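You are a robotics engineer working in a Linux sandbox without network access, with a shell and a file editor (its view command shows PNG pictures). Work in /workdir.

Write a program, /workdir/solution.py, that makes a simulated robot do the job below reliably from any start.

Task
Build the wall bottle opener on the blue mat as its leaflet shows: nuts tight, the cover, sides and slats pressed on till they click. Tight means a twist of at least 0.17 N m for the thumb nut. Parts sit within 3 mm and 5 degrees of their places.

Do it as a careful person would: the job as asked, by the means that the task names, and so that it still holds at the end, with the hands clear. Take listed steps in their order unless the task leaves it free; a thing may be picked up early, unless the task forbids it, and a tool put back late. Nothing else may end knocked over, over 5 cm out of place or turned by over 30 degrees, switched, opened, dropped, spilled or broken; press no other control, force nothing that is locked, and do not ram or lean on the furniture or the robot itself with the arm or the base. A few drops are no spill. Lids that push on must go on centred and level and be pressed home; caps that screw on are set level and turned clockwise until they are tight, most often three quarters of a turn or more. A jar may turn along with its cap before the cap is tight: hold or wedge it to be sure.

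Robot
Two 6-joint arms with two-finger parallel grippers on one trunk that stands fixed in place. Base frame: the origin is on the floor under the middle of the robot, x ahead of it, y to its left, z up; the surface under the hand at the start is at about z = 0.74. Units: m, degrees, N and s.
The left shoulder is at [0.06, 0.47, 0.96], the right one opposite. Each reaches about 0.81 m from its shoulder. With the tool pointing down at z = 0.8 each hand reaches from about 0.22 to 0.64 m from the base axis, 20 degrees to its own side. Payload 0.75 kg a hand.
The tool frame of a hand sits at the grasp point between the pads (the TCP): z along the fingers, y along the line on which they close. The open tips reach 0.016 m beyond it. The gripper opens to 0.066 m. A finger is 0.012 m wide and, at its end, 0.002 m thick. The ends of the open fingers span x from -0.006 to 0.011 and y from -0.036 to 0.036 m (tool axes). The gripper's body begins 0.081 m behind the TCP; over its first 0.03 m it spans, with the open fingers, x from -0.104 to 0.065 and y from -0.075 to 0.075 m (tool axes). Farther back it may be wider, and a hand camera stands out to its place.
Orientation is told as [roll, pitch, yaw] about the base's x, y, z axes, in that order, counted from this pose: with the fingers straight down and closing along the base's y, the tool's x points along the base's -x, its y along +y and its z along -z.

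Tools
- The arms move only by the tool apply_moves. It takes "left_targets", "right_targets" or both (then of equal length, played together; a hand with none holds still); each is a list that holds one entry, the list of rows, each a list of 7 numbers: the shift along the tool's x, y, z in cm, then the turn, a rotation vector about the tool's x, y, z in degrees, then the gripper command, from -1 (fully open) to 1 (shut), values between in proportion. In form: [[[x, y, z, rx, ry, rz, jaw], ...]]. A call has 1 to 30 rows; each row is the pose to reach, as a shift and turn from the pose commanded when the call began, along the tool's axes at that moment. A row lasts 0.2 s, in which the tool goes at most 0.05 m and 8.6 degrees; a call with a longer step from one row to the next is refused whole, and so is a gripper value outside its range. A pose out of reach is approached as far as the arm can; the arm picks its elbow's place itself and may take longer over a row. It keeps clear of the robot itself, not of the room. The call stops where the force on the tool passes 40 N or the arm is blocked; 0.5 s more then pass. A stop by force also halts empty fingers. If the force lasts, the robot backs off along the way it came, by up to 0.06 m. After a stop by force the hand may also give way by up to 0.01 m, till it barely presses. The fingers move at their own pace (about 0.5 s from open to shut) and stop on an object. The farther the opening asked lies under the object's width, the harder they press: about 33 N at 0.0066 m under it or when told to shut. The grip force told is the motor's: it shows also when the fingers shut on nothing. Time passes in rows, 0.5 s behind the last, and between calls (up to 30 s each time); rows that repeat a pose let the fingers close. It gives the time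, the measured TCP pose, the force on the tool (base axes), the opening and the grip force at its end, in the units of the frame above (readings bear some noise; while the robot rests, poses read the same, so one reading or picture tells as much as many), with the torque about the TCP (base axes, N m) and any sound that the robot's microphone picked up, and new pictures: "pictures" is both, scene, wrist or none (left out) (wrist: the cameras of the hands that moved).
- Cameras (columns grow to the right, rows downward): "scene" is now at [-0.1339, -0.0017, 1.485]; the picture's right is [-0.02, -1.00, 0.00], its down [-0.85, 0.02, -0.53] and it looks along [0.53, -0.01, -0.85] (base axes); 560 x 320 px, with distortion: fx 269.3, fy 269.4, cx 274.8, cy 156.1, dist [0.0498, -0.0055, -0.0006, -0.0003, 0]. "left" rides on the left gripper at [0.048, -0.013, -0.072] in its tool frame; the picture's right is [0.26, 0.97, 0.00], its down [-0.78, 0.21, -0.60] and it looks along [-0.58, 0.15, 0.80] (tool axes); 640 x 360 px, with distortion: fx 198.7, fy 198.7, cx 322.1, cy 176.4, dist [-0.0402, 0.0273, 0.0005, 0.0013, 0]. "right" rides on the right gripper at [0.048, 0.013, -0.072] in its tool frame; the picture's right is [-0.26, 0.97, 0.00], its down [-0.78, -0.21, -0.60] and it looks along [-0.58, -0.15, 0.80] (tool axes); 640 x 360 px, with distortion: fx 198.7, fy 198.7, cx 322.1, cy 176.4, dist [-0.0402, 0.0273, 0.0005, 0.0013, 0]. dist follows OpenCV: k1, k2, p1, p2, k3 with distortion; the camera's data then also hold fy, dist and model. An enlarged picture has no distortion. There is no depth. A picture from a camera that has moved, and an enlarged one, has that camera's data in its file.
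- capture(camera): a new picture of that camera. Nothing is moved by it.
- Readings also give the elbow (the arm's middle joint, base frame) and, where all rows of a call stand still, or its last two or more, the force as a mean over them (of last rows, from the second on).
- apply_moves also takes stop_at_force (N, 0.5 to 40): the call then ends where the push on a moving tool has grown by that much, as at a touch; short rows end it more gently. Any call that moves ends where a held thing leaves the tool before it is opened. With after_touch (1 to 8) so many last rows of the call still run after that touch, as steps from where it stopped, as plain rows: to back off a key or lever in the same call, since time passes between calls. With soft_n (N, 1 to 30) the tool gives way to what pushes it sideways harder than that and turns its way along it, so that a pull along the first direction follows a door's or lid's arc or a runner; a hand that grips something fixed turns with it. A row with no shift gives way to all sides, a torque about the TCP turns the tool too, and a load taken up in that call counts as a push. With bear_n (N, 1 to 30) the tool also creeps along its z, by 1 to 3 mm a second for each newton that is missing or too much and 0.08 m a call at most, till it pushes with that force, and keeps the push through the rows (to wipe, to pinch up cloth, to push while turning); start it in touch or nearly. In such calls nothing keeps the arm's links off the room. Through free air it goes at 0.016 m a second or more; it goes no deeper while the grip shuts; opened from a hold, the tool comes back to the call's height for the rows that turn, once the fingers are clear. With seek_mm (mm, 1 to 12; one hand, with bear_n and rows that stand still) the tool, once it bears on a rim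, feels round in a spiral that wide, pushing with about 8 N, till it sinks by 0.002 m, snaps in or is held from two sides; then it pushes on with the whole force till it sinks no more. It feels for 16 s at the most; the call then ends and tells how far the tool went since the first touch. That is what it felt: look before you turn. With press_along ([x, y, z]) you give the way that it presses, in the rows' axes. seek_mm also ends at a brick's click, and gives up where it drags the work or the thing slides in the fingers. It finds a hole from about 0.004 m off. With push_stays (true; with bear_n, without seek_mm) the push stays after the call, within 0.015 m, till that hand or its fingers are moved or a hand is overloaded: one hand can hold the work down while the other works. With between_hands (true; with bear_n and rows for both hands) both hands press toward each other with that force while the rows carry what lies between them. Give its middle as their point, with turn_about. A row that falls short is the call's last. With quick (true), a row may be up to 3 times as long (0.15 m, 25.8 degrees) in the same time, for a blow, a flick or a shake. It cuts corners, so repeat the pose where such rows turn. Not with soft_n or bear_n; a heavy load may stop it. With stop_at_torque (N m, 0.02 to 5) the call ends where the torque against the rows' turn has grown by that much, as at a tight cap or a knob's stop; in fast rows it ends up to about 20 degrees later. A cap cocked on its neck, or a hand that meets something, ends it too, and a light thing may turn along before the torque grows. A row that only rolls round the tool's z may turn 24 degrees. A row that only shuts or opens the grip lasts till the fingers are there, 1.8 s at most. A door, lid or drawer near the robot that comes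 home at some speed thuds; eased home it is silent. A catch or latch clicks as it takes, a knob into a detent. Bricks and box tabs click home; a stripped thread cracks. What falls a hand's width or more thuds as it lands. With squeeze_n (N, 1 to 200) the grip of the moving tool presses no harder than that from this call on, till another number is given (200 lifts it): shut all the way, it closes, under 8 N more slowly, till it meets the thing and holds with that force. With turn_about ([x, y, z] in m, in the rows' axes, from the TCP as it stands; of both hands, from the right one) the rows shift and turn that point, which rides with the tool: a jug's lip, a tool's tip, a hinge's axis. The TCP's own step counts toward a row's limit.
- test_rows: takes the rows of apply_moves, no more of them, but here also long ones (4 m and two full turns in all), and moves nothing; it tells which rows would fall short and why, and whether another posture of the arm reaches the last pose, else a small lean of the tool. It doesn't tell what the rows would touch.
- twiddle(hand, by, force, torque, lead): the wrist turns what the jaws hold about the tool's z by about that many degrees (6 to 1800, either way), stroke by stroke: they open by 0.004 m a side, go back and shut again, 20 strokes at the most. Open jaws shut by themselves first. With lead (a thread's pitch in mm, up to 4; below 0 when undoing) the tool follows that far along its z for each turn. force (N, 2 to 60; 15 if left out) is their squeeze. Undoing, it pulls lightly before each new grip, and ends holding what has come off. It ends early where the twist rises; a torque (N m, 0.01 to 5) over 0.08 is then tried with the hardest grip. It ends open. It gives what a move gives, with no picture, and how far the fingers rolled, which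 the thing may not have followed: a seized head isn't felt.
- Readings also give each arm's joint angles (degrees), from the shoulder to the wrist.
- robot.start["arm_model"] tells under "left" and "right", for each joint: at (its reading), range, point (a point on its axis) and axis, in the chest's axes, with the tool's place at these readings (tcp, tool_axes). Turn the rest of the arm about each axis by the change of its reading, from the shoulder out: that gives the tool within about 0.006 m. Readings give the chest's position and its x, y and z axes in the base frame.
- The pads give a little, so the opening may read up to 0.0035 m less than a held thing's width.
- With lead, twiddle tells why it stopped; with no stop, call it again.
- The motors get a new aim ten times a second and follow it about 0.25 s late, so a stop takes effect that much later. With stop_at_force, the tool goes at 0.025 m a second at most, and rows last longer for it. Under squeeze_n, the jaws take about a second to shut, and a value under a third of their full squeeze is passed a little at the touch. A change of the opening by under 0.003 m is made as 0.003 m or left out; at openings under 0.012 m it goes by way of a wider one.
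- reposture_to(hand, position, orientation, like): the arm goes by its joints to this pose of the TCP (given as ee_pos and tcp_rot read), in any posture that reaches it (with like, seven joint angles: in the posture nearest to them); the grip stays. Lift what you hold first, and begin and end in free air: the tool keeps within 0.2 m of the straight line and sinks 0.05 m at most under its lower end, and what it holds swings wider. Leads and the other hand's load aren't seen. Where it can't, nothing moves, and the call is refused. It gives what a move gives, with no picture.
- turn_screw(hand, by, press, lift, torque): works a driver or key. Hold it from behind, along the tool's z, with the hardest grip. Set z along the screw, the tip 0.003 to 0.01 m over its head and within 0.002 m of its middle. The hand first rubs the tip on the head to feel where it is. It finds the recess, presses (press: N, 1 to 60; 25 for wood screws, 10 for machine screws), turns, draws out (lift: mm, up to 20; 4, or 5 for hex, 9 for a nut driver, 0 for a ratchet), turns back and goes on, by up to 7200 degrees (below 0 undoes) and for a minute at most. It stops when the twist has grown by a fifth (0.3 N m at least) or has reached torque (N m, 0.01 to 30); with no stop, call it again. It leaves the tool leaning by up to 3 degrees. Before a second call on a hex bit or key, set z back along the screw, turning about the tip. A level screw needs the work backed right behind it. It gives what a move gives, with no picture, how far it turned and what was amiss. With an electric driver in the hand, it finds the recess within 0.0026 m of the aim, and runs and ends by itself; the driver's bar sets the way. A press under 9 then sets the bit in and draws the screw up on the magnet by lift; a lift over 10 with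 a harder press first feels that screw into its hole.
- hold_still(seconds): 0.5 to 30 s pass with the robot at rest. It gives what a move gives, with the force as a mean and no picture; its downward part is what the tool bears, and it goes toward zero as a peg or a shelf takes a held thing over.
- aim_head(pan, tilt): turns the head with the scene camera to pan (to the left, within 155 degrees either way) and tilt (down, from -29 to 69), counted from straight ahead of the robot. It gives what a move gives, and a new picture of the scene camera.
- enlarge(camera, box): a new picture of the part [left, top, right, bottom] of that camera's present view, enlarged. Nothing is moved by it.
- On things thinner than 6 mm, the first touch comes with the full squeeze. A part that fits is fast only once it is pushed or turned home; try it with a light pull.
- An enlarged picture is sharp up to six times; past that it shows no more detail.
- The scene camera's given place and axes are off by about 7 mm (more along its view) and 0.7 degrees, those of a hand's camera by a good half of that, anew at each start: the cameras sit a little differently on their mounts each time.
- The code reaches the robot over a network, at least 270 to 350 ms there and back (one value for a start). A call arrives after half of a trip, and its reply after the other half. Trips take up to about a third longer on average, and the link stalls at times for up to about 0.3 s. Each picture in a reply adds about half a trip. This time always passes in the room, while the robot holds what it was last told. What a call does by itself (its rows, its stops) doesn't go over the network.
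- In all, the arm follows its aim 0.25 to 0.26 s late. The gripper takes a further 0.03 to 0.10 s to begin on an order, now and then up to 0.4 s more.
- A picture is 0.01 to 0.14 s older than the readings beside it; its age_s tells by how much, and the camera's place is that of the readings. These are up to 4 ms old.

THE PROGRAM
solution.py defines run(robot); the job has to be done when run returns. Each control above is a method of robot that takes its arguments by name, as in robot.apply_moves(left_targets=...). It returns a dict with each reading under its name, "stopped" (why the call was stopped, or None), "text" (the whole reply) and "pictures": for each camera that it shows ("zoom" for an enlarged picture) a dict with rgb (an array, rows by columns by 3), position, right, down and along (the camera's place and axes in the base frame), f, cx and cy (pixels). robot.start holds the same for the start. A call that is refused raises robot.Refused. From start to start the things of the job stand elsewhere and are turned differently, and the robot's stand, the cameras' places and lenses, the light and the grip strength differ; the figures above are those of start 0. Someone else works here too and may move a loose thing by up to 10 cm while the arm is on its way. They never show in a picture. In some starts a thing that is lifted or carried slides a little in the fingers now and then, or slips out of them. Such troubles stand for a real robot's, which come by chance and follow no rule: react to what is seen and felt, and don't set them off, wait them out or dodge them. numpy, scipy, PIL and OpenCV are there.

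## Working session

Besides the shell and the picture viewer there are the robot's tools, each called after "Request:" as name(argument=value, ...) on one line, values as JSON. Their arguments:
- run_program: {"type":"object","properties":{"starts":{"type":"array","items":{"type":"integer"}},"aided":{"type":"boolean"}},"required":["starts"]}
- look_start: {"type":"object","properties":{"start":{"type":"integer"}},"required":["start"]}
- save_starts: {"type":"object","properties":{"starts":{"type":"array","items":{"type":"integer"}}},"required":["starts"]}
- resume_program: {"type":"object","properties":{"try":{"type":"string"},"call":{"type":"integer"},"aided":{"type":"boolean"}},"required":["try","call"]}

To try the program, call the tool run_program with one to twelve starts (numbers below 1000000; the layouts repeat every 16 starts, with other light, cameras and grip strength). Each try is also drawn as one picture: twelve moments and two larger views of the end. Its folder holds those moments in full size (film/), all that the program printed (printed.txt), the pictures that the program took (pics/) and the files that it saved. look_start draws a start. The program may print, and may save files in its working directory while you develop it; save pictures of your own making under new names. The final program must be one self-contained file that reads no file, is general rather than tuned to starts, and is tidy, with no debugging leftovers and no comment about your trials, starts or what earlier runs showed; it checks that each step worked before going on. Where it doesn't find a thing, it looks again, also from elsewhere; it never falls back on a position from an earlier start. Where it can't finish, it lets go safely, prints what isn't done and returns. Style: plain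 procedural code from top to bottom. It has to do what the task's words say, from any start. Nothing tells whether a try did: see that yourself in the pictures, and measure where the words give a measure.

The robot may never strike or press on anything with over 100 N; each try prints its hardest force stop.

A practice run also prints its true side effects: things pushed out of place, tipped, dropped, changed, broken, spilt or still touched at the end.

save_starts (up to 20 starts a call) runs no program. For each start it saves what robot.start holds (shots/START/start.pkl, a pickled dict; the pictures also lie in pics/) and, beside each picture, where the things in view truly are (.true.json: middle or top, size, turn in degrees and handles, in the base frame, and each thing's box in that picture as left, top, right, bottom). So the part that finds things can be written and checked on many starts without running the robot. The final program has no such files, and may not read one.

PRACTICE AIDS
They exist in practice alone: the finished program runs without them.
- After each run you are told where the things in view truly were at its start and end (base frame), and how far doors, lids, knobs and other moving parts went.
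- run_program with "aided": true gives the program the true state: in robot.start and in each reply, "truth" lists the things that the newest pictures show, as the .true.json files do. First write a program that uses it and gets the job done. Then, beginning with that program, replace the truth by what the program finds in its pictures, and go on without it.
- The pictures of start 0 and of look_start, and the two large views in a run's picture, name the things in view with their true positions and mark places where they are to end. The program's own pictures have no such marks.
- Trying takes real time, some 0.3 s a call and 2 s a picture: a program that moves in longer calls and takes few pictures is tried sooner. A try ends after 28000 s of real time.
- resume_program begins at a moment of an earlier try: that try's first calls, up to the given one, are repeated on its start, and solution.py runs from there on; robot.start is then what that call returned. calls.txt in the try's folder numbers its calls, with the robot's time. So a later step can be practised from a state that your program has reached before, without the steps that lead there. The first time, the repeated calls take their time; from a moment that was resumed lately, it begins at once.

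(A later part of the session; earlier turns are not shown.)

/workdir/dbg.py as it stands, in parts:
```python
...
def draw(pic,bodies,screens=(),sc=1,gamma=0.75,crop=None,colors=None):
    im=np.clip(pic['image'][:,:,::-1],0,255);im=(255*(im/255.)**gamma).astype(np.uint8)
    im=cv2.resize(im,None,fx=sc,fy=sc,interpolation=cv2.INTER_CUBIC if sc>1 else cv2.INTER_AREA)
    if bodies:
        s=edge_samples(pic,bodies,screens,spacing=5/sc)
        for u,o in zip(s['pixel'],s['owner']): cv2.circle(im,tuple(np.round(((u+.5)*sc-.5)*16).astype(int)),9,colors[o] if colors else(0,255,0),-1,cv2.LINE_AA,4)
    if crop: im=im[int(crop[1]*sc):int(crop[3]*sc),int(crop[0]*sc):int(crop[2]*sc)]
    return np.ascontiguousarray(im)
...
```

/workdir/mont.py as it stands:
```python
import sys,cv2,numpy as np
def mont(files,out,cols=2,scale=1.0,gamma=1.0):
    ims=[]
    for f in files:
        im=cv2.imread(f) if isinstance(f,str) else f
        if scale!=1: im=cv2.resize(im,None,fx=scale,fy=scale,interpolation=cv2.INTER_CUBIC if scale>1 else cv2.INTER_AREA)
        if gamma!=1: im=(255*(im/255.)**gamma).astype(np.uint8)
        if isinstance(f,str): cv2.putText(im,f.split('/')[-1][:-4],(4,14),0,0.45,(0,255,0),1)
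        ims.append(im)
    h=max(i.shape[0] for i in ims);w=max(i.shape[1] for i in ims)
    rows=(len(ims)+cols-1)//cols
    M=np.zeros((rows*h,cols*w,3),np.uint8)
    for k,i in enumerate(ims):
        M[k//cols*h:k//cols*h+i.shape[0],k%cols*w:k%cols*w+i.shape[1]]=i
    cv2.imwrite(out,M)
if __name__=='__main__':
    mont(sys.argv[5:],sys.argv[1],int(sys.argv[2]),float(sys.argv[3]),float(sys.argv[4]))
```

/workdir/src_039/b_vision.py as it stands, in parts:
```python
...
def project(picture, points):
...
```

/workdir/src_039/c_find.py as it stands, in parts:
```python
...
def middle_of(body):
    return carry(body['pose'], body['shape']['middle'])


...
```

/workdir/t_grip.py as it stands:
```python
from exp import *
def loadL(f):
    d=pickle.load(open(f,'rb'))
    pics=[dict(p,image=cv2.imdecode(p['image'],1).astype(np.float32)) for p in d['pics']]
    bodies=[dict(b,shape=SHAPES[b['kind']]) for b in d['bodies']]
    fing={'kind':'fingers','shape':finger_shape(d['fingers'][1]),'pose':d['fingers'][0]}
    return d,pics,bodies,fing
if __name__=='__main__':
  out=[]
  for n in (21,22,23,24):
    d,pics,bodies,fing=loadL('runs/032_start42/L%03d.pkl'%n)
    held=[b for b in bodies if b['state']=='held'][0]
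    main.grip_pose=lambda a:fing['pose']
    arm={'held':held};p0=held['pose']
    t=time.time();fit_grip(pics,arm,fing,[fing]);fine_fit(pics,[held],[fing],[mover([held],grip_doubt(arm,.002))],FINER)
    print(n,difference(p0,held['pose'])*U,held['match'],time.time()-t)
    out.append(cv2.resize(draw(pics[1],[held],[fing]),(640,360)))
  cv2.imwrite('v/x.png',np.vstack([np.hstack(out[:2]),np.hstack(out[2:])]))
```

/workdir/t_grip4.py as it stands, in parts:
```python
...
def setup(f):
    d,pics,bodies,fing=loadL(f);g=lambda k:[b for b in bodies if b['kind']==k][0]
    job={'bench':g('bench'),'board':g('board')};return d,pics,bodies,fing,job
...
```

View /workdir/v/x.png

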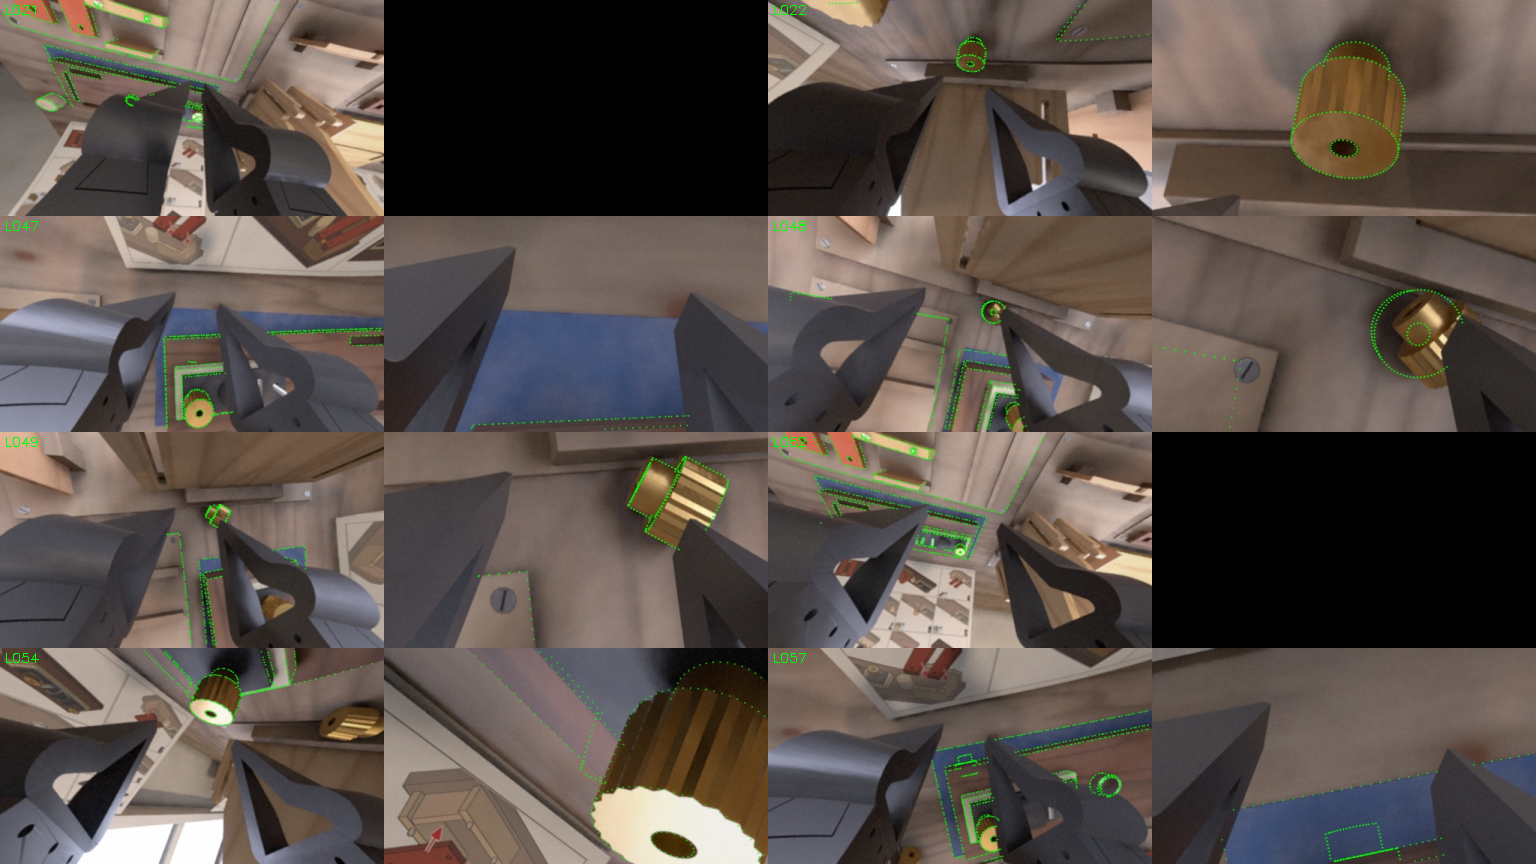

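```bash
cd /workdir && for s in 65 66 68 71 78 92 67; do echo "== $s"; grep -v '  bear\|stroke\|pull\|over place' runs/040_start$s/log.txt | grep -B4 -A7 'FAILED\|BAD' | cut -c1-150; done
```

```text
== 65
 #387 L41 ok x1 m0.75 brd 0.69/141 cam 0.2/0.0 nut 0.79/256 true [-44.   0.  45.] err [-0.7 -0.2  0.1] tilt 0/0
 #390 L42 ok x1 m0.76 brd 0.83/114 cam 0.2/0.1 nut 0.74/238 true [-44.   0.  45.] err [-0.6 -0.2 -0.2] tilt 0/0
#390 PLAN slug ('fit', 'left', 2.4, 30, array([-0., -0., 12.]))
#390 take_hold
 #394 L43 BAD x5 m0.56 brd 0.89/65 cam 2.0/0.3 slug 0.37/238 true [ 226. -131.    8.] err [-2.9  1.4 -1.7] tilt 0/0
#394 take_hold FALSE
#394 FAILED slug
#394 survey
#401 PLAN slug ('fit', 'left', 2.8, 25, array([ 0.,  0., 12.]))
#401 take_hold
 #405 L44 ok x1 m0.79 brd 0.86/127 cam 1.6/0.2 slug 0.77/246 true [ 226. -131.    8.] err [ 0.1  1.1 -0.7] tilt 0/0
#414 L45 ok x1 m0.73 brd 0.76/520 cam 0.5/0.2 slug 0.82/233 true [17.  0. 57.] err [-0.3 -0.4 -0.3] tilt 0/0 at [-0.8 -0.1 26.7 -0.1  0.1  0.2]
#415 lower_onto
 #418 L46 ok x1 m0.76 brd 0.74/478 cam 0.1/0.0 slug 0.84/233 true [16.  1. 48.] err [ 0.2 -0.2 -0.1] tilt 0/0 at [ 0.2 -1.  17.9 -0.2  0.3  0.1]
== 66
#36 PLAN plinth ('fit', 'left', 4.0, 20, array([9., 0., 4.]))
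#36 take_hold
 #41 L7 ok x1 m0.75 brd 0.78/200 cam 1.9/0.2 plinth 0.95/302 true [-145. -215.   15.] err [-0.5 -0.7  0.5] tilt 0/0
#45 !! None stopped in row 8 (left hand): the held thing left the tool; the commanded pose is now the measured one []
#45 FAILED plinth
#45 free_hand
#48 free_hand FALSE
#48 survey
#54 PLAN plinth ('fit', 'left', 4.3, 20, array([-9.,  0.,  4.]))
#54 take_hold
 #58 L8 ok x1 m0.76 brd 0.86/26 cam 3.0/0.3 plinth 0.96/289 true [-147. -215.   15.] err [ 1.2 -1.1  0.2] tilt 0/0
#71 L9 ok x5 m0.66 brd 0.61/272 cam 0.9/0.2 plinth 0.89/379 true [-75. -45.  66.] err [0.3 0.1 1. ] tilt 4/4
--
#215 PLAN nut ('fit', 'left', 2.6, 15, array([-0.,  0., 12.]))
#215 take_hold
 #219 L22 ok x1 m0.73 brd 0.80/496 cam 1.7/0.1 nut 0.74/235 true [ -2. -83.   8.] err [-1.1  0.2  0.6] tilt 0/0
#223 !! None stopped in row 7 (left hand): the held thing left the tool; the commanded pose is now the measured one []
#223 FAILED nut
#223 free_hand
#226 free_hand FALSE
#226 survey
#233 PLAN nut ('fit', 'left', 1.6, 45, array([-0.,  0., 12.]))
#233 take_hold
 #237 L23 ok x5 m0.67 brd 0.49/97 cam 0.8/0.2 nut 0.72/262 true [-214.  -76.    8.] err [-1.4  2.7  0.3] tilt 0/0
#244 L24 ok x5 m0.70 brd 0.70/197 cam 0.6/0.4 nut 0.81/246 true [-137.   -3.   77.] err [-0.9  2.1 -0.4] tilt 0/0 at [-2.2  2.1 31.1  0.1 -0.2 -0.1]
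--
#714 L63 ok x5 m0.71 brd 0.74/470 cam 0.3/0.0 slug 0.76/196 true [18. -2. 56.] err [-0.5  0.5 -0.1] tilt 1/1 at [-2.4  0.  25.9 -0.3  0.6  0. ]
#715 lower_onto
 #718 L64 ok x5 m0.69 brd 0.74/446 cam 0.2/0.0 slug 0.77/196 true [15. -0. 50.] err [0.1 0.2 0.5] tilt 1/1 at [ 0.6  0.7 20.5 -0.1 -0.6  0.1]
#750 lower_onto FALSE
#752 FAILED slug
#752 free_hand
 #752 put_down
  #755 L65 ok x1 m0.76 brd 0.77/483 cam 0.7/0.3 slug 0.74/190 true [109.  -3.  75.] err [ 0.2  0.8 -1.1] tilt 6/1
  #761 L66 ok x1 m0.73 brd 0.72/422 cam 0.5/0.1 slug 0.80/234 true [110.  -3.  30.] err [ 0.1 -0.5  0.1] tilt 0/0
#761 survey
#768 PLAN slug ('fit', 'right', 5.9, 45, array([ 0.,  0., 12.]))
#768 take_hold
== 68
#57 PLAN plinth ('fit', 'left', 2.5, 25, array([0., 0., 4.]))
#57 take_hold
 #61 L9 ok x5 m0.70 brd 0.74/266 cam 0.5/0.2 plinth 0.95/247 true [-153. -189.   15.] err [-0.7  1.3  0.2] tilt 0/0
#67 !! None stopped in row 8 (left hand): the held thing left the tool; the commanded pose is now the measured one []
#67 FAILED plinth
#67 free_hand
#70 free_hand FALSE
#70 survey
#76 PLAN plinth ('fit', 'left', 2.8, 25, array([0., 0., 4.]))
#76 take_hold
 #80 L10 ok x1 m0.74 brd 0.82/26 cam 1.2/0.5 plinth 0.96/270 true [-154. -190.   15.] err [0.1 1.  0. ] tilt 0/0
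#89 L11 ok x1 m0.76 brd 0.68/216 cam 0.6/0.2 plinth 0.88/307 true [-77. -48.  67.] err [-0.4  0.7  0.1] tilt 0/0
== 71
#96 PLAN nut ('fit', 'left', 1.2, 35, array([ 0., -0., 12.]))
#96 take_hold
 #100 L17 ok x1 m0.81 brd 0.85/105 cam 1.8/0.4 nut 0.76/250 true [-201.  -64.    8.] err [-0.  -0.8  0.4] tilt 0/0
#104 !! None stopped in row 7 (left hand): the held thing left the tool; the commanded pose is now the measured one []
#104 FAILED nut
#104 free_hand
#107 free_hand FALSE
#107 survey
#112 PLAN nut ('fit', 'left', 0.6, 20, array([-0.,  0., 12.]))
#112 take_hold
 #116 L18 ok x4 m0.72 brd 0.00/0 cam 3.7/0.4 nut 0.69/239 true [-235. -155.    8.] err [-0.5 -3.8  0.8] tilt 0/0
#125 L19 ok x1 m0.76 brd 0.72/385 cam 1.4/0.5 nut 0.81/258 true [-131.   -4.   76.] err [0.5 0.4 1.1] tilt 0/0 at [ 5.5  0.2 31.6 -0.5 -0.1 -0.1]
--
#255 PLAN nut ('fit', 'left', 0.9, 30, array([-0.,  0., 12.]))
#255 take_hold
 #258 L30 ok x1 m0.75 brd 0.80/57 cam 0.7/0.3 nut 0.71/247 true [-199.  -42.    8.] err [-0.  -1.1  0.2] tilt 0/0
#263 !! None stopped in row 1 (left hand): the held thing left the tool; the commanded pose is now the measured one []
#263 FAILED nut
#263 free_hand
#266 free_hand FALSE
#266 survey
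#271 PLAN nut ('fit', 'left', 3.9, 50, array([ 0.,  0., 12.]))
#271 take_hold
 #275 L31 ok x4 m0.74 brd 0.81/399 cam 0.7/0.3 nut 0.74/243 true [-187.  -56.   10.] err [ 1.  -0.7 -0.1] tilt 91/90
#275 take_hold FALSE
== 78
 #408 L45 ok x1 m0.73 brd 0.78/335 cam 0.3/0.0 nut 0.81/256 true [-45.  -0.  45.] err [0.1 0.7 0.4] tilt 1/0
 #411 L46 ok x1 m0.73 brd 0.79/258 cam 0.8/0.1 nut 0.76/243 true [-45.  -0.  45.] err [-0.   0.5  0.7] tilt 0/0
#411 PLAN slug ('fit', 'right', 2.7, 35, array([-0.,  0., 12.]))
#411 take_hold
 #417 L47 BAD x5 m0.53 brd 0.84/196 cam 1.3/0.2 slug 0.22/227 true [244. -89.   8.] err [ -1.8 -89.8  -0.8] tilt 0/0
#417 take_hold FALSE
#417 FAILED slug
#417 survey
#422 PLAN slug ('fit', 'right', 3.2, 35, array([ 0.,  0., 12.]))
#422 take_hold
 #426 L48 ok x1 m0.80 brd 0.82/103 cam 3.7/0.3 slug 0.81/233 true [244. -89.   8.] err [ 0.3  1.4 -0.3] tilt 0/0
#436 L49 ok x1 m0.76 brd 0.77/470 cam 3.3/0.4 slug 0.80/209 true [14. -7. 57.] err [0.8 0.9 0.1] tilt 0/0 at [-5.8 -3.1 27.1 -0.3  0.3  0. ]
#437 lower_onto
 #440 L50 ok x1 m0.78 brd 0.81/418 cam 0.2/0.1 slug 0.85/208 true [16. -3. 40.] err [0.6 0.7 0.2] tilt 1/1 at [-1.6 -2.3 10.2 -0.9 -0.   0.2]
== 92
 #153 L22 ok x1 m0.76 brd 0.00/0 cam 1.7/0.1 nut 0.76/270 true [-285.  121.    8.] err [-1.3 -0.5 -0.2] tilt 0/0
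#157 put_down
 #160 L23 ok x5 m0.62 brd 0.64/112 cam 0.6/0.2 nut 0.52/193 true [-205. -128.   42.] err [ 6.8 -4.7  7.1] tilt 22/28 at [  2.2  -9.5  37.5 -17.8  12.3
#160 put_down FALSE
#160 FAILED nut
#160 free_hand
#163 free_hand FALSE
#163 survey
#170 PLAN nut ('fit', 'left', 2.0, 20, array([ 0., -0., 12.]))
#170 take_hold
 #174 L24 ok x5 m0.66 brd 0.76/137 cam 2.2/0.6 nut 0.65/272 true [-210. -116.   14.] err [-0.9 -0.9  1.4] tilt 93/90
#174 take_hold FALSE
--
 #657 !! None stopped in row 3 (right hand): the torque grew by the amount asked; the commanded pose is now the measured one []
 #662 L65 ok x1 m0.73 brd 0.78/108 cam 0.1/0.0 nut 0.82/260 true [-45.  -0.  45.] err [-0.4 -0.3  0.4] tilt 0/0
 #665 L66 ok x1 m0.73 brd 0.83/105 cam 0.1/0.0 nut 0.76/249 true [-45.  -0.  45.] err [-0.4 -0.3  0.5] tilt 0/0
#665 PLAN slug None
#665 FAILED slug
#665 survey
#671 PLAN slug ('fit', 'right', 2.9, 10, array([ 0.,  0., 12.]))
#671 take_hold
 #674 L67 ok x1 m0.73 brd 0.79/421 cam 1.3/0.1 slug 0.82/243 true [ -4. -66.   8.] err [-0.6  0.5 -0.3] tilt 0/0
#685 L68 ok x1 m0.72 brd 0.80/461 cam 0.9/0.3 slug 0.79/271 true [15.  2. 62.] err [0.8 0.4 0. ] tilt 0/0 at [ 2.  -0.9 32.   0.  -0.3 -0. ]
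#686 lower_onto
 #689 L69 ok x1 m0.72 brd 0.76/402 cam 0.3/0.0 slug 0.81/271 true [17. -2. 43.] err [ 0.6  1.1 -0.1] tilt 0/0 at [-1.9 -0.8 12.9 -0.3  0.1  0.1]
== 67
#447 L51 ok x5 m0.70 brd 0.74/420 cam 0.5/0.0 cover 0.58/265 true [19.  0. 62.] err [ 0.1 -1.4  0.2] tilt 1/1 at [ 1.3 -3.3 29.8 -0.7 -0.3 -0.1]
#448 lower_onto
 #451 L52 ok x5 m0.69 brd 0.79/308 cam 1.3/0.3 cover 0.57/200 true [18.  0. 44.] err [-0.3 -0.2 -4.5] tilt 16/1 at [  0.8  -4.5   7.6 -15.4   2.9  -0.
 #452 !! None None ['right hand out of reach, approached as far as the arm can']
 #457 L53 BAD x5 m0.63 brd 0.79/288 cam 1.2/0.6 cover 0.38/253 true [17. -2. 45.] err [-0.6  1.5 -3.4] tilt 1/14 at [-1.9 -1.1  8.5 -0.8  0.6  0.6]
#463 L54 ok x5 m0.70 brd 0.73/397 cam 0.2/0.1 cover 0.55/251 true [19. -4. 62.] err [-1.4  1.8 -4. ] tilt 0/14 at [-0.6 -2.3 25.6 -0.2 -0.   0.2]
#464 lower_onto
 #467 L55 ok x5 m0.69 brd 0.81/389 cam 0.2/0.0 cover 0.53/251 true [17. -2. 51.] err [-1.1  0.9 -3.9] tilt 1/14 at [-1.4 -1.  14.7 -0.8  0.4  0.3]
 #473 L56 ok x5 m0.70 brd 0.79/298 cam 0.2/0.1 cover 0.56/251 true [18. -2. 37.] err [-1.8  0.9 -3.2] tilt 1/13 at [-0.4 -0.4  1.4  0.7 -0.2  0.2]
#473 push_down
#484 L57 ok x5 m0.69 brd 0.68/218 cam 0.2/0.1 cover 0.67/275 true [16.  1. 34.] err [ 0.3 -0.9  0.2] tilt 1/0
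#484 press_on
```

```bash
cd /workdir/runs && python3 ../mont.py ../v/x.png 2 0.6 1 040_start67/L050.jpg 040_start67/L051.jpg 040_start67/L052.jpg 040_start67/L053.jpg 040_start67/L055.jpg 040_start67/L056.jpg 040_start65/L043.jpg 040_start66/L064.jpg; grep -h 'cover 0' 040*/log.txt | grep ' at ' | cut -c1-150 | awk '{print $10, $0}' | sort | head -50; awk '/#714 L63/{c=1} c' 040_start66/log.txt | head -48 | cut -c1-120
```

```text
cover  #440 L50 ok x5 m0.77 brd 0.88/139 cam 1.5/0.1 cover 0.69/308 true [ 227. -239.   48.] err [1.7 0.9 0.3] tilt 2/0 at [ 2.4 -1.4 38.7 -1.6  1.6 -0.2]
cover  #442 L50 ok x5 m0.79 brd 0.86/52 cam 1.2/0.3 cover 0.68/296 true [ 226. -240.   50.] err [ 1.  -0.  -0.6] tilt 2/1 at [ 1.5 -1.6 39.6 -2.   1.3 -0.2]
cover  #451 L52 ok x5 m0.69 brd 0.79/308 cam 1.3/0.3 cover 0.57/200 true [18.  0. 44.] err [-0.3 -0.2 -4.5] tilt 16/1 at [  0.8  -4.5   7.6 -15.4   2.9  -0.
cover  #457 L53 BAD x5 m0.63 brd 0.79/288 cam 1.2/0.6 cover 0.38/253 true [17. -2. 45.] err [-0.6  1.5 -3.4] tilt 1/14 at [-1.9 -1.1  8.5 -0.8  0.6  0.6]
cover  #464 L52 ok x5 m0.70 brd 0.86/201 cam 0.5/0.2 cover 0.66/295 true [ 248. -142.   52.] err [0.6 0.8 0. ] tilt 1/1 at [ 3.6 -4.3 42.5 -0.6  0.4 -0.1]
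cover  #464 L55 ok x5 m0.73 brd 0.80/371 cam 0.3/0.0 cover 0.60/271 true [16.  2. 47.] err [ 1.9 -1.   0.6] tilt 1/1 at [ 1.1 -1.9 15.2 -0.6 -0.3  0.2]
cover  #465 L54 ok x5 m0.64 brd 0.60/344 cam 0.4/0.2 cover 0.73/296 true [17.  1. 46.] err [-0.8 -0.6 -0.1] tilt 3/2 at [-1.  -0.5 13.5 -0.7  2.7  0.1]
cover  #465 L54 ok x5 m0.69 brd 0.70/294 cam 0.1/0.1 cover 0.56/290 true [15.  0. 43.] err [-0.  -1.6  0.5] tilt 1/2 at [ 1.5  0.6 11.1  0.6 -0.5  0.2]
cover  #467 L55 ok x5 m0.69 brd 0.81/389 cam 0.2/0.0 cover 0.53/251 true [17. -2. 51.] err [-1.1  0.9 -3.9] tilt 1/14 at [-1.4 -1.  14.7 -0.8  0.4  0.3]
cover  #471 L55 ok x1 m0.73 brd 0.70/250 cam 0.1/0.1 cover 0.78/298 true [16.  0. 34.] err [-0.2 -0.4  0.1] tilt 4/3 at [-0.6 -0.1  1.7 -1.5  3.9  0.2]
cover  #472 L55 ok x5 m0.73 brd 0.81/162 cam 0.1/0.1 cover 0.61/288 true [16.  0. 33.] err [ 0.3 -2.4  1.2] tilt 2/0 at [ 0.9  2.2  1.8  1.5 -1.1  0.7]
cover  #472 L56 ok x5 m0.71 brd 0.93/187 cam 0.1/0.0 cover 0.63/270 true [16. -0. 33.] err [ 2.2 -1.2  1.1] tilt 1/0 at [-1.3 -2.6  1.7 -0.9  1.   0.1]
cover  #473 L56 ok x5 m0.70 brd 0.79/298 cam 0.2/0.1 cover 0.56/251 true [18. -2. 37.] err [-1.8  0.9 -3.2] tilt 1/13 at [-0.4 -0.4  1.4  0.7 -0.2  0.2]
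cover  #490 L56 ok x5 m0.69 brd 0.68/350 cam 0.4/0.2 cover 0.64/284 true [15.  0. 46.] err [ 0.5 -0.2  0.1] tilt 1/2 at [ 0.5 -0.3 13.7  0.2 -0.4 -0.2]
cover  #492 L56 ok x5 m0.58 brd 0.59/276 cam 0.4/0.1 cover 0.61/296 true [18. -1. 45.] err [ 0.2 -0.8  0.8] tilt 1/3 at [ 0.8 -2.6 13.4 -0.5  0.1 -0.3]
cover  #494 L54 ok x5 m0.76 brd 0.85/159 cam 1.4/0.3 cover 0.68/284 true [ 229. -237.   51.] err [-0.3 -0.7  0.6] tilt 1/1 at [ 1.9 -2.5 41.1 -1.1  0.1  0. 
cover  #498 L57 ok x5 m0.64 brd 0.73/200 cam 0.3/0.1 cover 0.61/297 true [16. -1. 35.] err [ 0.7 -0.4  0.7] tilt 0/3 at [-0.1 -1.1  3.3  0.3 -0.1 -0.3]
cover  #501 L57 ok x5 m0.75 brd 0.84/218 cam 0.6/0.1 cover 0.67/284 true [16.  0. 33.] err [ 0.4 -0.9  0.6] tilt 2/0 at [ 0.9  1.1  1.2  1.3 -1.7  0.2]
cover  #520 L58 ok x5 m0.69 brd 0.75/368 cam 0.3/0.1 cover 0.76/288 true [18.  1. 49.] err [-0.5 -0.2 -0.6] tilt 0/2 at [-1.7  0.8 16.   0.2 -0.1 -0. ]
cover  #526 L59 ok x5 m0.70 brd 0.80/137 cam 0.1/0.0 cover 0.76/293 true [16.  0. 33.] err [-0.2 -0.3 -0.2] tilt 1/1 at [-0.3 -0.3  0.4 -0.4  1.   0.3]
cover  #559 L63 ok x1 m0.75 brd 0.81/167 cam 0.7/0.2 cover 0.74/291 true [ 229. -231.   51.] err [-0.7 -0.5 -0.6] tilt 3/2 at [ 0.4 -4.9 40.4 -0.5 -2.7 -0.3
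cover  #560 L64 ok x5 m0.66 brd 0.72/306 cam 0.3/0.1 cover 0.58/268 true [17.  0. 44.] err [ 0.2 -0.9  0.4] tilt 0/1 at [-1.4  0.4 12.  -0.4 -0.  -0. ]
cover  #567 L65 ok x5 m0.71 brd 0.84/208 cam 0.5/0.1 cover 0.64/266 true [16.  0. 33.] err [-0.3 -1.3  0.7] tilt 1/0 at [-0.4  1.3  1.3  0.1  1.2 -0. ]
cover  #584 L67 ok x5 m0.70 brd 0.68/361 cam 0.3/0.1 cover 0.73/278 true [17.  1. 48.] err [-0.  -0.3  0.2] tilt 0/1 at [-1.4 -0.5 15.8 -0.3  0.4  0.2]
cover  #593 L68 ok x5 m0.67 brd 0.51/210 cam 0.4/0.1 cover 0.77/282 true [17.  0. 36.] err [-0.8  0.2 -0.1] tilt 2/1 at [-0.8 -0.3  3.5 -0.6  2.4 -0. ]
cover  #714 L74 ok x5 m0.65 brd 0.70/302 cam 0.3/0.3 cover 0.74/308 true [16. -0. 46.] err [ 0.6  0.  -0.3] tilt 0/2 at [ 0.2 -0.6 13.3 -0.2  0.2 -0.1]
cover  #722 L75 ok x1 m0.71 brd 0.79/249 cam 0.4/0.2 cover 0.78/308 true [16. -0. 33.] err [ 0.2  0.7 -0.1] tilt 0/1 at [0.4 0.2 0.5 0.1 0.1 0.5]
cover  #811 L74 ok x5 m0.63 brd 0.62/354 cam 0.4/0.1 cover 0.68/267 true [15. -1. 47.] err [ 0.4 -0.6  0. ] tilt 1/2 at [-1.3  1.9 14.6  0.8  1.1 -0.2]
cover  #817 L75 ok x5 m0.70 brd 0.71/188 cam 0.2/0.0 cover 0.68/269 true [16.  1. 33.] err [-0.6 -1.7  0. ] tilt 1/0 at [-0.3  1.2  0.6  0.6 -0.3 -0.2]
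cover #447 L51 ok x5 m0.70 brd 0.74/420 cam 0.5/0.0 cover 0.58/265 true [19.  0. 62.] err [ 0.1 -1.4  0.2] tilt 1/1 at [ 1.3 -3.3 29.8 -0.7 -0.3 -0.1]
cover #460 L54 ok x5 m0.72 brd 0.76/403 cam 0.6/0.1 cover 0.63/271 true [15. -2. 65.] err [ 1.5 -1.2  0.9] tilt 1/0 at [-3.5 -1.1 33.5 -0.4  0.9  0.1]
cover #461 L53 ok x5 m0.67 brd 0.69/448 cam 0.8/0.2 cover 0.62/290 true [16.  3. 69.] err [-1.3 -0.5 -0.2] tilt 1/2 at [ 0.3 -2.6 36.4  1.1 -0.8  0.1]
cover #461 L53 ok x5 m0.67 brd 0.75/543 cam 0.2/0.2 cover 0.60/291 true [14.  4. 69.] err [-0.6 -1.6  0.6] tilt 3/0 at [ 1.6 -2.4 37.2  1.8 -2.1  0.3]
cover #463 L54 ok x5 m0.70 brd 0.73/397 cam 0.2/0.1 cover 0.55/251 true [19. -4. 62.] err [-1.4  1.8 -4. ] tilt 0/14 at [-0.6 -2.3 25.6 -0.2 -0.   0.2]
cover #486 L55 ok x5 m0.70 brd 0.74/519 cam 0.6/0.1 cover 0.62/284 true [19.  2. 69.] err [ 0.5 -0.1  0.4] tilt 3/1 at [-3.1  2.6 37.   2.1 -1.6  0.3]
cover #488 L55 ok x5 m0.66 brd 0.73/423 cam 0.9/0.2 cover 0.57/296 true [19.  1. 66.] err [-0.5 -0.9  0.4] tilt 3/0 at [ 2.3 -2.  34.  -3.2 -0.1 -0.1]
cover #516 L57 ok x5 m0.68 brd 0.79/538 cam 0.3/0.2 cover 0.75/288 true [17.  0. 69.] err [-1.   0.4 -0.5] tilt 2/1 at [-1.1 -0.4 36.1  0.2  2.2 -0.3]
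cover #556 L63 ok x5 m0.72 brd 0.80/402 cam 0.8/0.1 cover 0.64/268 true [15.  0. 67.] err [ 1.3 -1.   0.7] tilt 1/0 at [-0.8  0.8 35.3 -0.   0.9  0.3]
cover #580 L66 ok x1 m0.75 brd 0.76/467 cam 0.9/0.2 cover 0.75/275 true [16.  5. 71.] err [-0.4 -0.3 -0.3] tilt 2/1 at [-2.  -4.8 38.3 -0.8  2.  -0.1]
cover #710 L73 ok x5 m0.65 brd 0.74/451 cam 0.3/0.1 cover 0.69/308 true [15. -0. 68.] err [ 0.2  0.  -0.6] tilt 2/0 at [-0.5  0.7 35.   1.5 -0.9 -0.4]
cover #807 L73 ok x5 m0.65 brd 0.68/391 cam 1.7/0.5 cover 0.64/265 true [18.  3. 68.] err [ 0.4  0.3 -1.1] tilt 3/1 at [ 0.1 -3.7 34.6  0.5  2.8 -0.3]
#714 L63 ok x5 m0.71 brd 0.74/470 cam 0.3/0.0 slug 0.76/196 true [18. -2. 56.] err [-0.5  0.5 -0.1] tilt 1/1 at [-2.4  0
#715 lower_onto
 #718 L64 ok x5 m0.69 brd 0.74/446 cam 0.2/0.0 slug 0.77/196 true [15. -0. 50.] err [0.1 0.2 0.5] tilt 1/1 at [ 0.6  0.7
 #720   bear 4 [-0.2 -0.1  7.9  0.1  0.1 -0.1] [-5.2, -4.3, 6.3]
 #721   bear 4 [ 0.7 -0.4  5.8 -0.   0.5 -0.1] [-9.9, -9.5, 7.3]
 #722   bear 4 [ 0.5 -0.4  5.9 -0.3  0.1 -0.3] [15.1, 12.7, -4.1]
 #723   bear 4 [ 0.5 -0.2  5.9  0.1  0.2 -0.3] [-5.3, -6.3, 3.5]
 #724   bear 4 [ 0.5 -0.3  5.9  0.   0.3 -0.3] [-2.9, -5.1, 3.3]
 #725   bear 4 [-0.  -0.3  5.8  0.   0.3 -0.6] [14.2, 15.5, -5.2]
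 #726   bear 4 [-0.6  0.2  6.   0.1  0.2 -0.5] [14.9, 15.6, -4.4]
 #727   bear 4 [-1.2  0.5  5.7  0.1 -0.  -0.2] [12.7, 13.9, -4.2]
 #728   bear 4 [-2.7  0.4  5.8 -0.  -0.  -0. ] [14.4, 15.5, -5.1]
 #729   bear 4 [-2.5  0.3  5.8  0.1  0.1 -0.4] [-10.8, -11.9, 6.9]
 #730   bear 4 [-2.4  0.3  5.8  0.2  0.2 -0.4] [-12.9, -12.5, 7.7]
 #731   bear 4 [-1.1  0.7  5.7  0.1  0.5 -0.1] [-18.7, -16.1, 10.0]
 #732   bear 4 [-0.4  0.4  5.7  0.1  0.5 -0. ] [-11.8, -11.8, 10.7]
 #733   bear 4 [-0.6  0.4  5.8  0.1  0.7  0. ] [-8.7, -7.4, 4.2]
 #734   bear 4 [ 1.2  0.1  5.6 -0.1  0.8 -0.2] [-18.7, -17.2, 11.0]
 #735   bear 4 [ 1.5  0.   5.7 -0.   0.9 -0.1] [-18.4, -16.9, 10.1]
 #736   bear 4 [ 1.6  0.   5.6 -0.   1.   0.2] [-11.0, -8.8, 6.5]
 #737   bear 4 [ 2.  -0.3  5.7 -0.1  0.9 -0.2] [-12.3, -13.0, 9.3]
 #738   bear 4 [ 2.  -0.4  5.7 -0.1  0.9 -0.2] [0.1, 0.7, 3.2]
 #739   bear 4 [ 1.9 -0.4  5.8 -0.1  1.  -0.2] [-9.5, -11.6, 5.6]
 #740   bear 4 [ 1.8 -0.3  5.8 -0.   0.7 -0.1] [11.0, 11.4, -2.3]
 #741   bear 4 [ 1.  -0.3  5.9  0.   0.2 -0.4] [13.2, 12.3, -2.6]
 #742   bear 4 [ 0.4 -0.2  6.  -0.1  0.1 -0.3] [15.3, 14.6, -4.0]
 #743   bear 4 [-2.8 -0.1  5.8 -0.   0.  -0.4] [15.7, 16.5, -5.8]
 #744   bear 4 [-2.7  0.1  5.9  0.  -0.  -0.1] [-5.4, -4.3, 4.3]
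 #745   bear 4 [-1.7  0.1  5.8 -0.   0.1 -0. ] [-12.6, -12.0, 6.5]
 #746   bear 4 [-2.2 -0.1  5.8 -0.   0.6 -0. ] [-7.9, -7.0, 3.2]
 #747   bear 4 [ 0.1 -0.3  5.8 -0.   0.7 -0.1] [-18.0, -16.9, 9.0]
 #748   bear 4 [ 0.6 -0.4  5.7 -0.1  0.7 -0.1] [-18.1, -16.6, 10.8]
 #749   bear 4 [ 1.3 -0.6  5.7 -0.   0.7  0.1] [-20.1, -16.1, 10.9]
 #750   bear 4 [ 3.1 -0.5  5.7  0.   0.6 -0.1] [-17.7, -18.1, 11.2]
#750 lower_onto FALSE
#752 FAILED slug
#752 free_hand
 #752 put_down
  #755 L65 ok x1 m0.76 brd 0.77/483 cam 0.7/0.3 slug 0.74/190 true [109.  -3.  75.] err [ 0.2  0.8 -1.1] tilt 6/1
  #761 L66 ok x1 m0.73 brd 0.72/422 cam 0.5/0.1 slug 0.80/234 true [110.  -3.  30.] err [ 0.1 -0.5  0.1] tilt 0/0
#761 survey
#768 PLAN slug ('fit', 'right', 5.9, 45, array([ 0.,  0., 12.]))
#768 take_hold
 #772 L67 ok x1 m0.76 brd 0.73/449 cam 0.1/0.1 slug 0.81/241 true [110.  -3.  30.] err [-0.1 -0.3  0.2] tilt 0/0
#779 L68 ok x1 m0.71 brd 0.72/451 cam 0.4/0.1 slug 0.78/204 true [17.  3. 61.] err [-0.7  0.1  0.3] tilt 0/0 at [ 1.9 -2
#780 lower_onto
 #783 L69 ok x1 m0.72 brd 0.75/399 cam 0.4/0.0 slug 0.81/204 true [18. -1. 41.] err [0.2 0.5 0.4] tilt 0/1 at [-2.1 -1.2
 #785   bear 4 [ 0.1  0.3  3.9  0.2  0.3 -0.2] [-6.1, -5.6, 5.1]
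```

View /workdir/v/x.png

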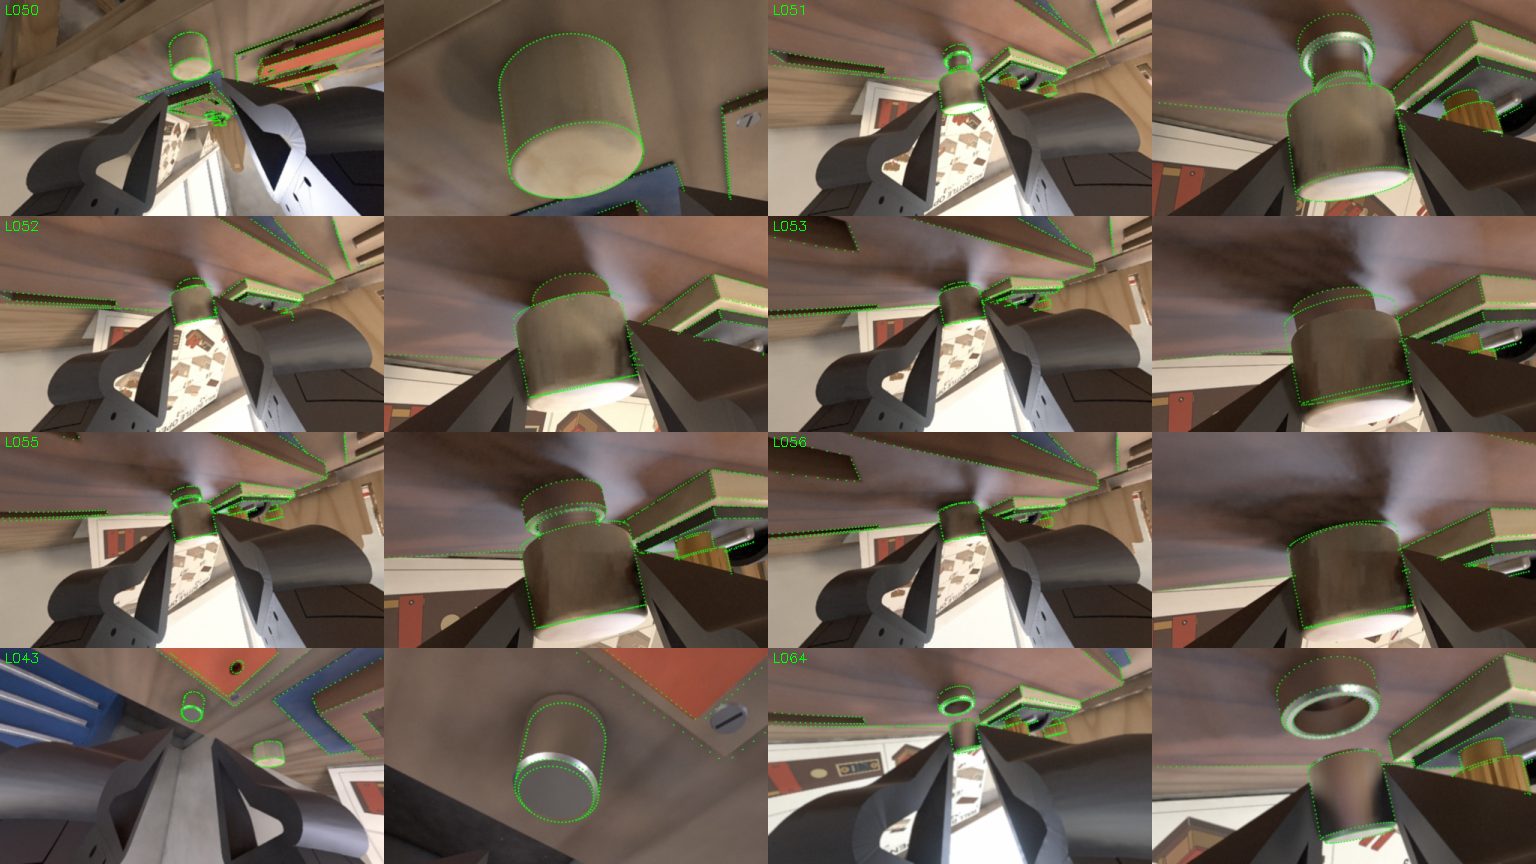

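```bash
cd /workdir && export PYTHONPATH=.:$PYTHONPATH OMP_NUM_THREADS=1 && python3 - <<'E'
from t_grip4 import *
out=[]
for f in ('runs/040_start67/L051.pkl','runs/040_start79/L054.pkl','runs/040_start65/L054.pkl'):
    d,pics,bodies,fing,job=setup(f);part=[b for b in bodies if b['kind']=='cover'][0];sc=[fing]+[b for b in bodies if b['kind']!='cover']
    p=pics[1];c=project(p,middle_of(part))[0]
    x0,y0=np.clip(c-(150,150),0,(340,60));crop=(x0,y0,x0+300,y0+300)
    a=draw(p,[],sc,2,crop=crop);b=draw(p,[part],sc,2,crop=crop)
    out.append(np.vstack([cv2.resize(a,(500,500)),cv2.resize(b,(500,500))]))
cv2.imwrite('v/x.png',np.hstack(out))
E
ls runs/040_start94/pics | head -8; ls runs/040_start94/pics | wc -l; grep -n 'survey' runs/040_start94/log.txt; sed -n 120,131p runs/040_start94/calls.txt | cut -c1-160
```

```text
000_left.json
000_left.png
000_right.json
000_right.png
000_scene.json
000_scene.png
003_scene.json
003_scene.png
294
49:#122 survey
58:#140 survey
73:#179 survey
167:#376 survey
173:#387 survey
191:#414 survey
199:#429 survey
120 256.7 s apply_moves
121 257.7 s reposture_to
122 260.3 s apply_moves
123 265.6 s apply_moves
124 266.1 s capture
125 266.6 s enlarge
126 267.1 s enlarge
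127 267.6 s enlarge
128 268.1 s enlarge
129 275.9 s apply_moves
130 276.3 s capture
131 293.6 s apply_moves
```

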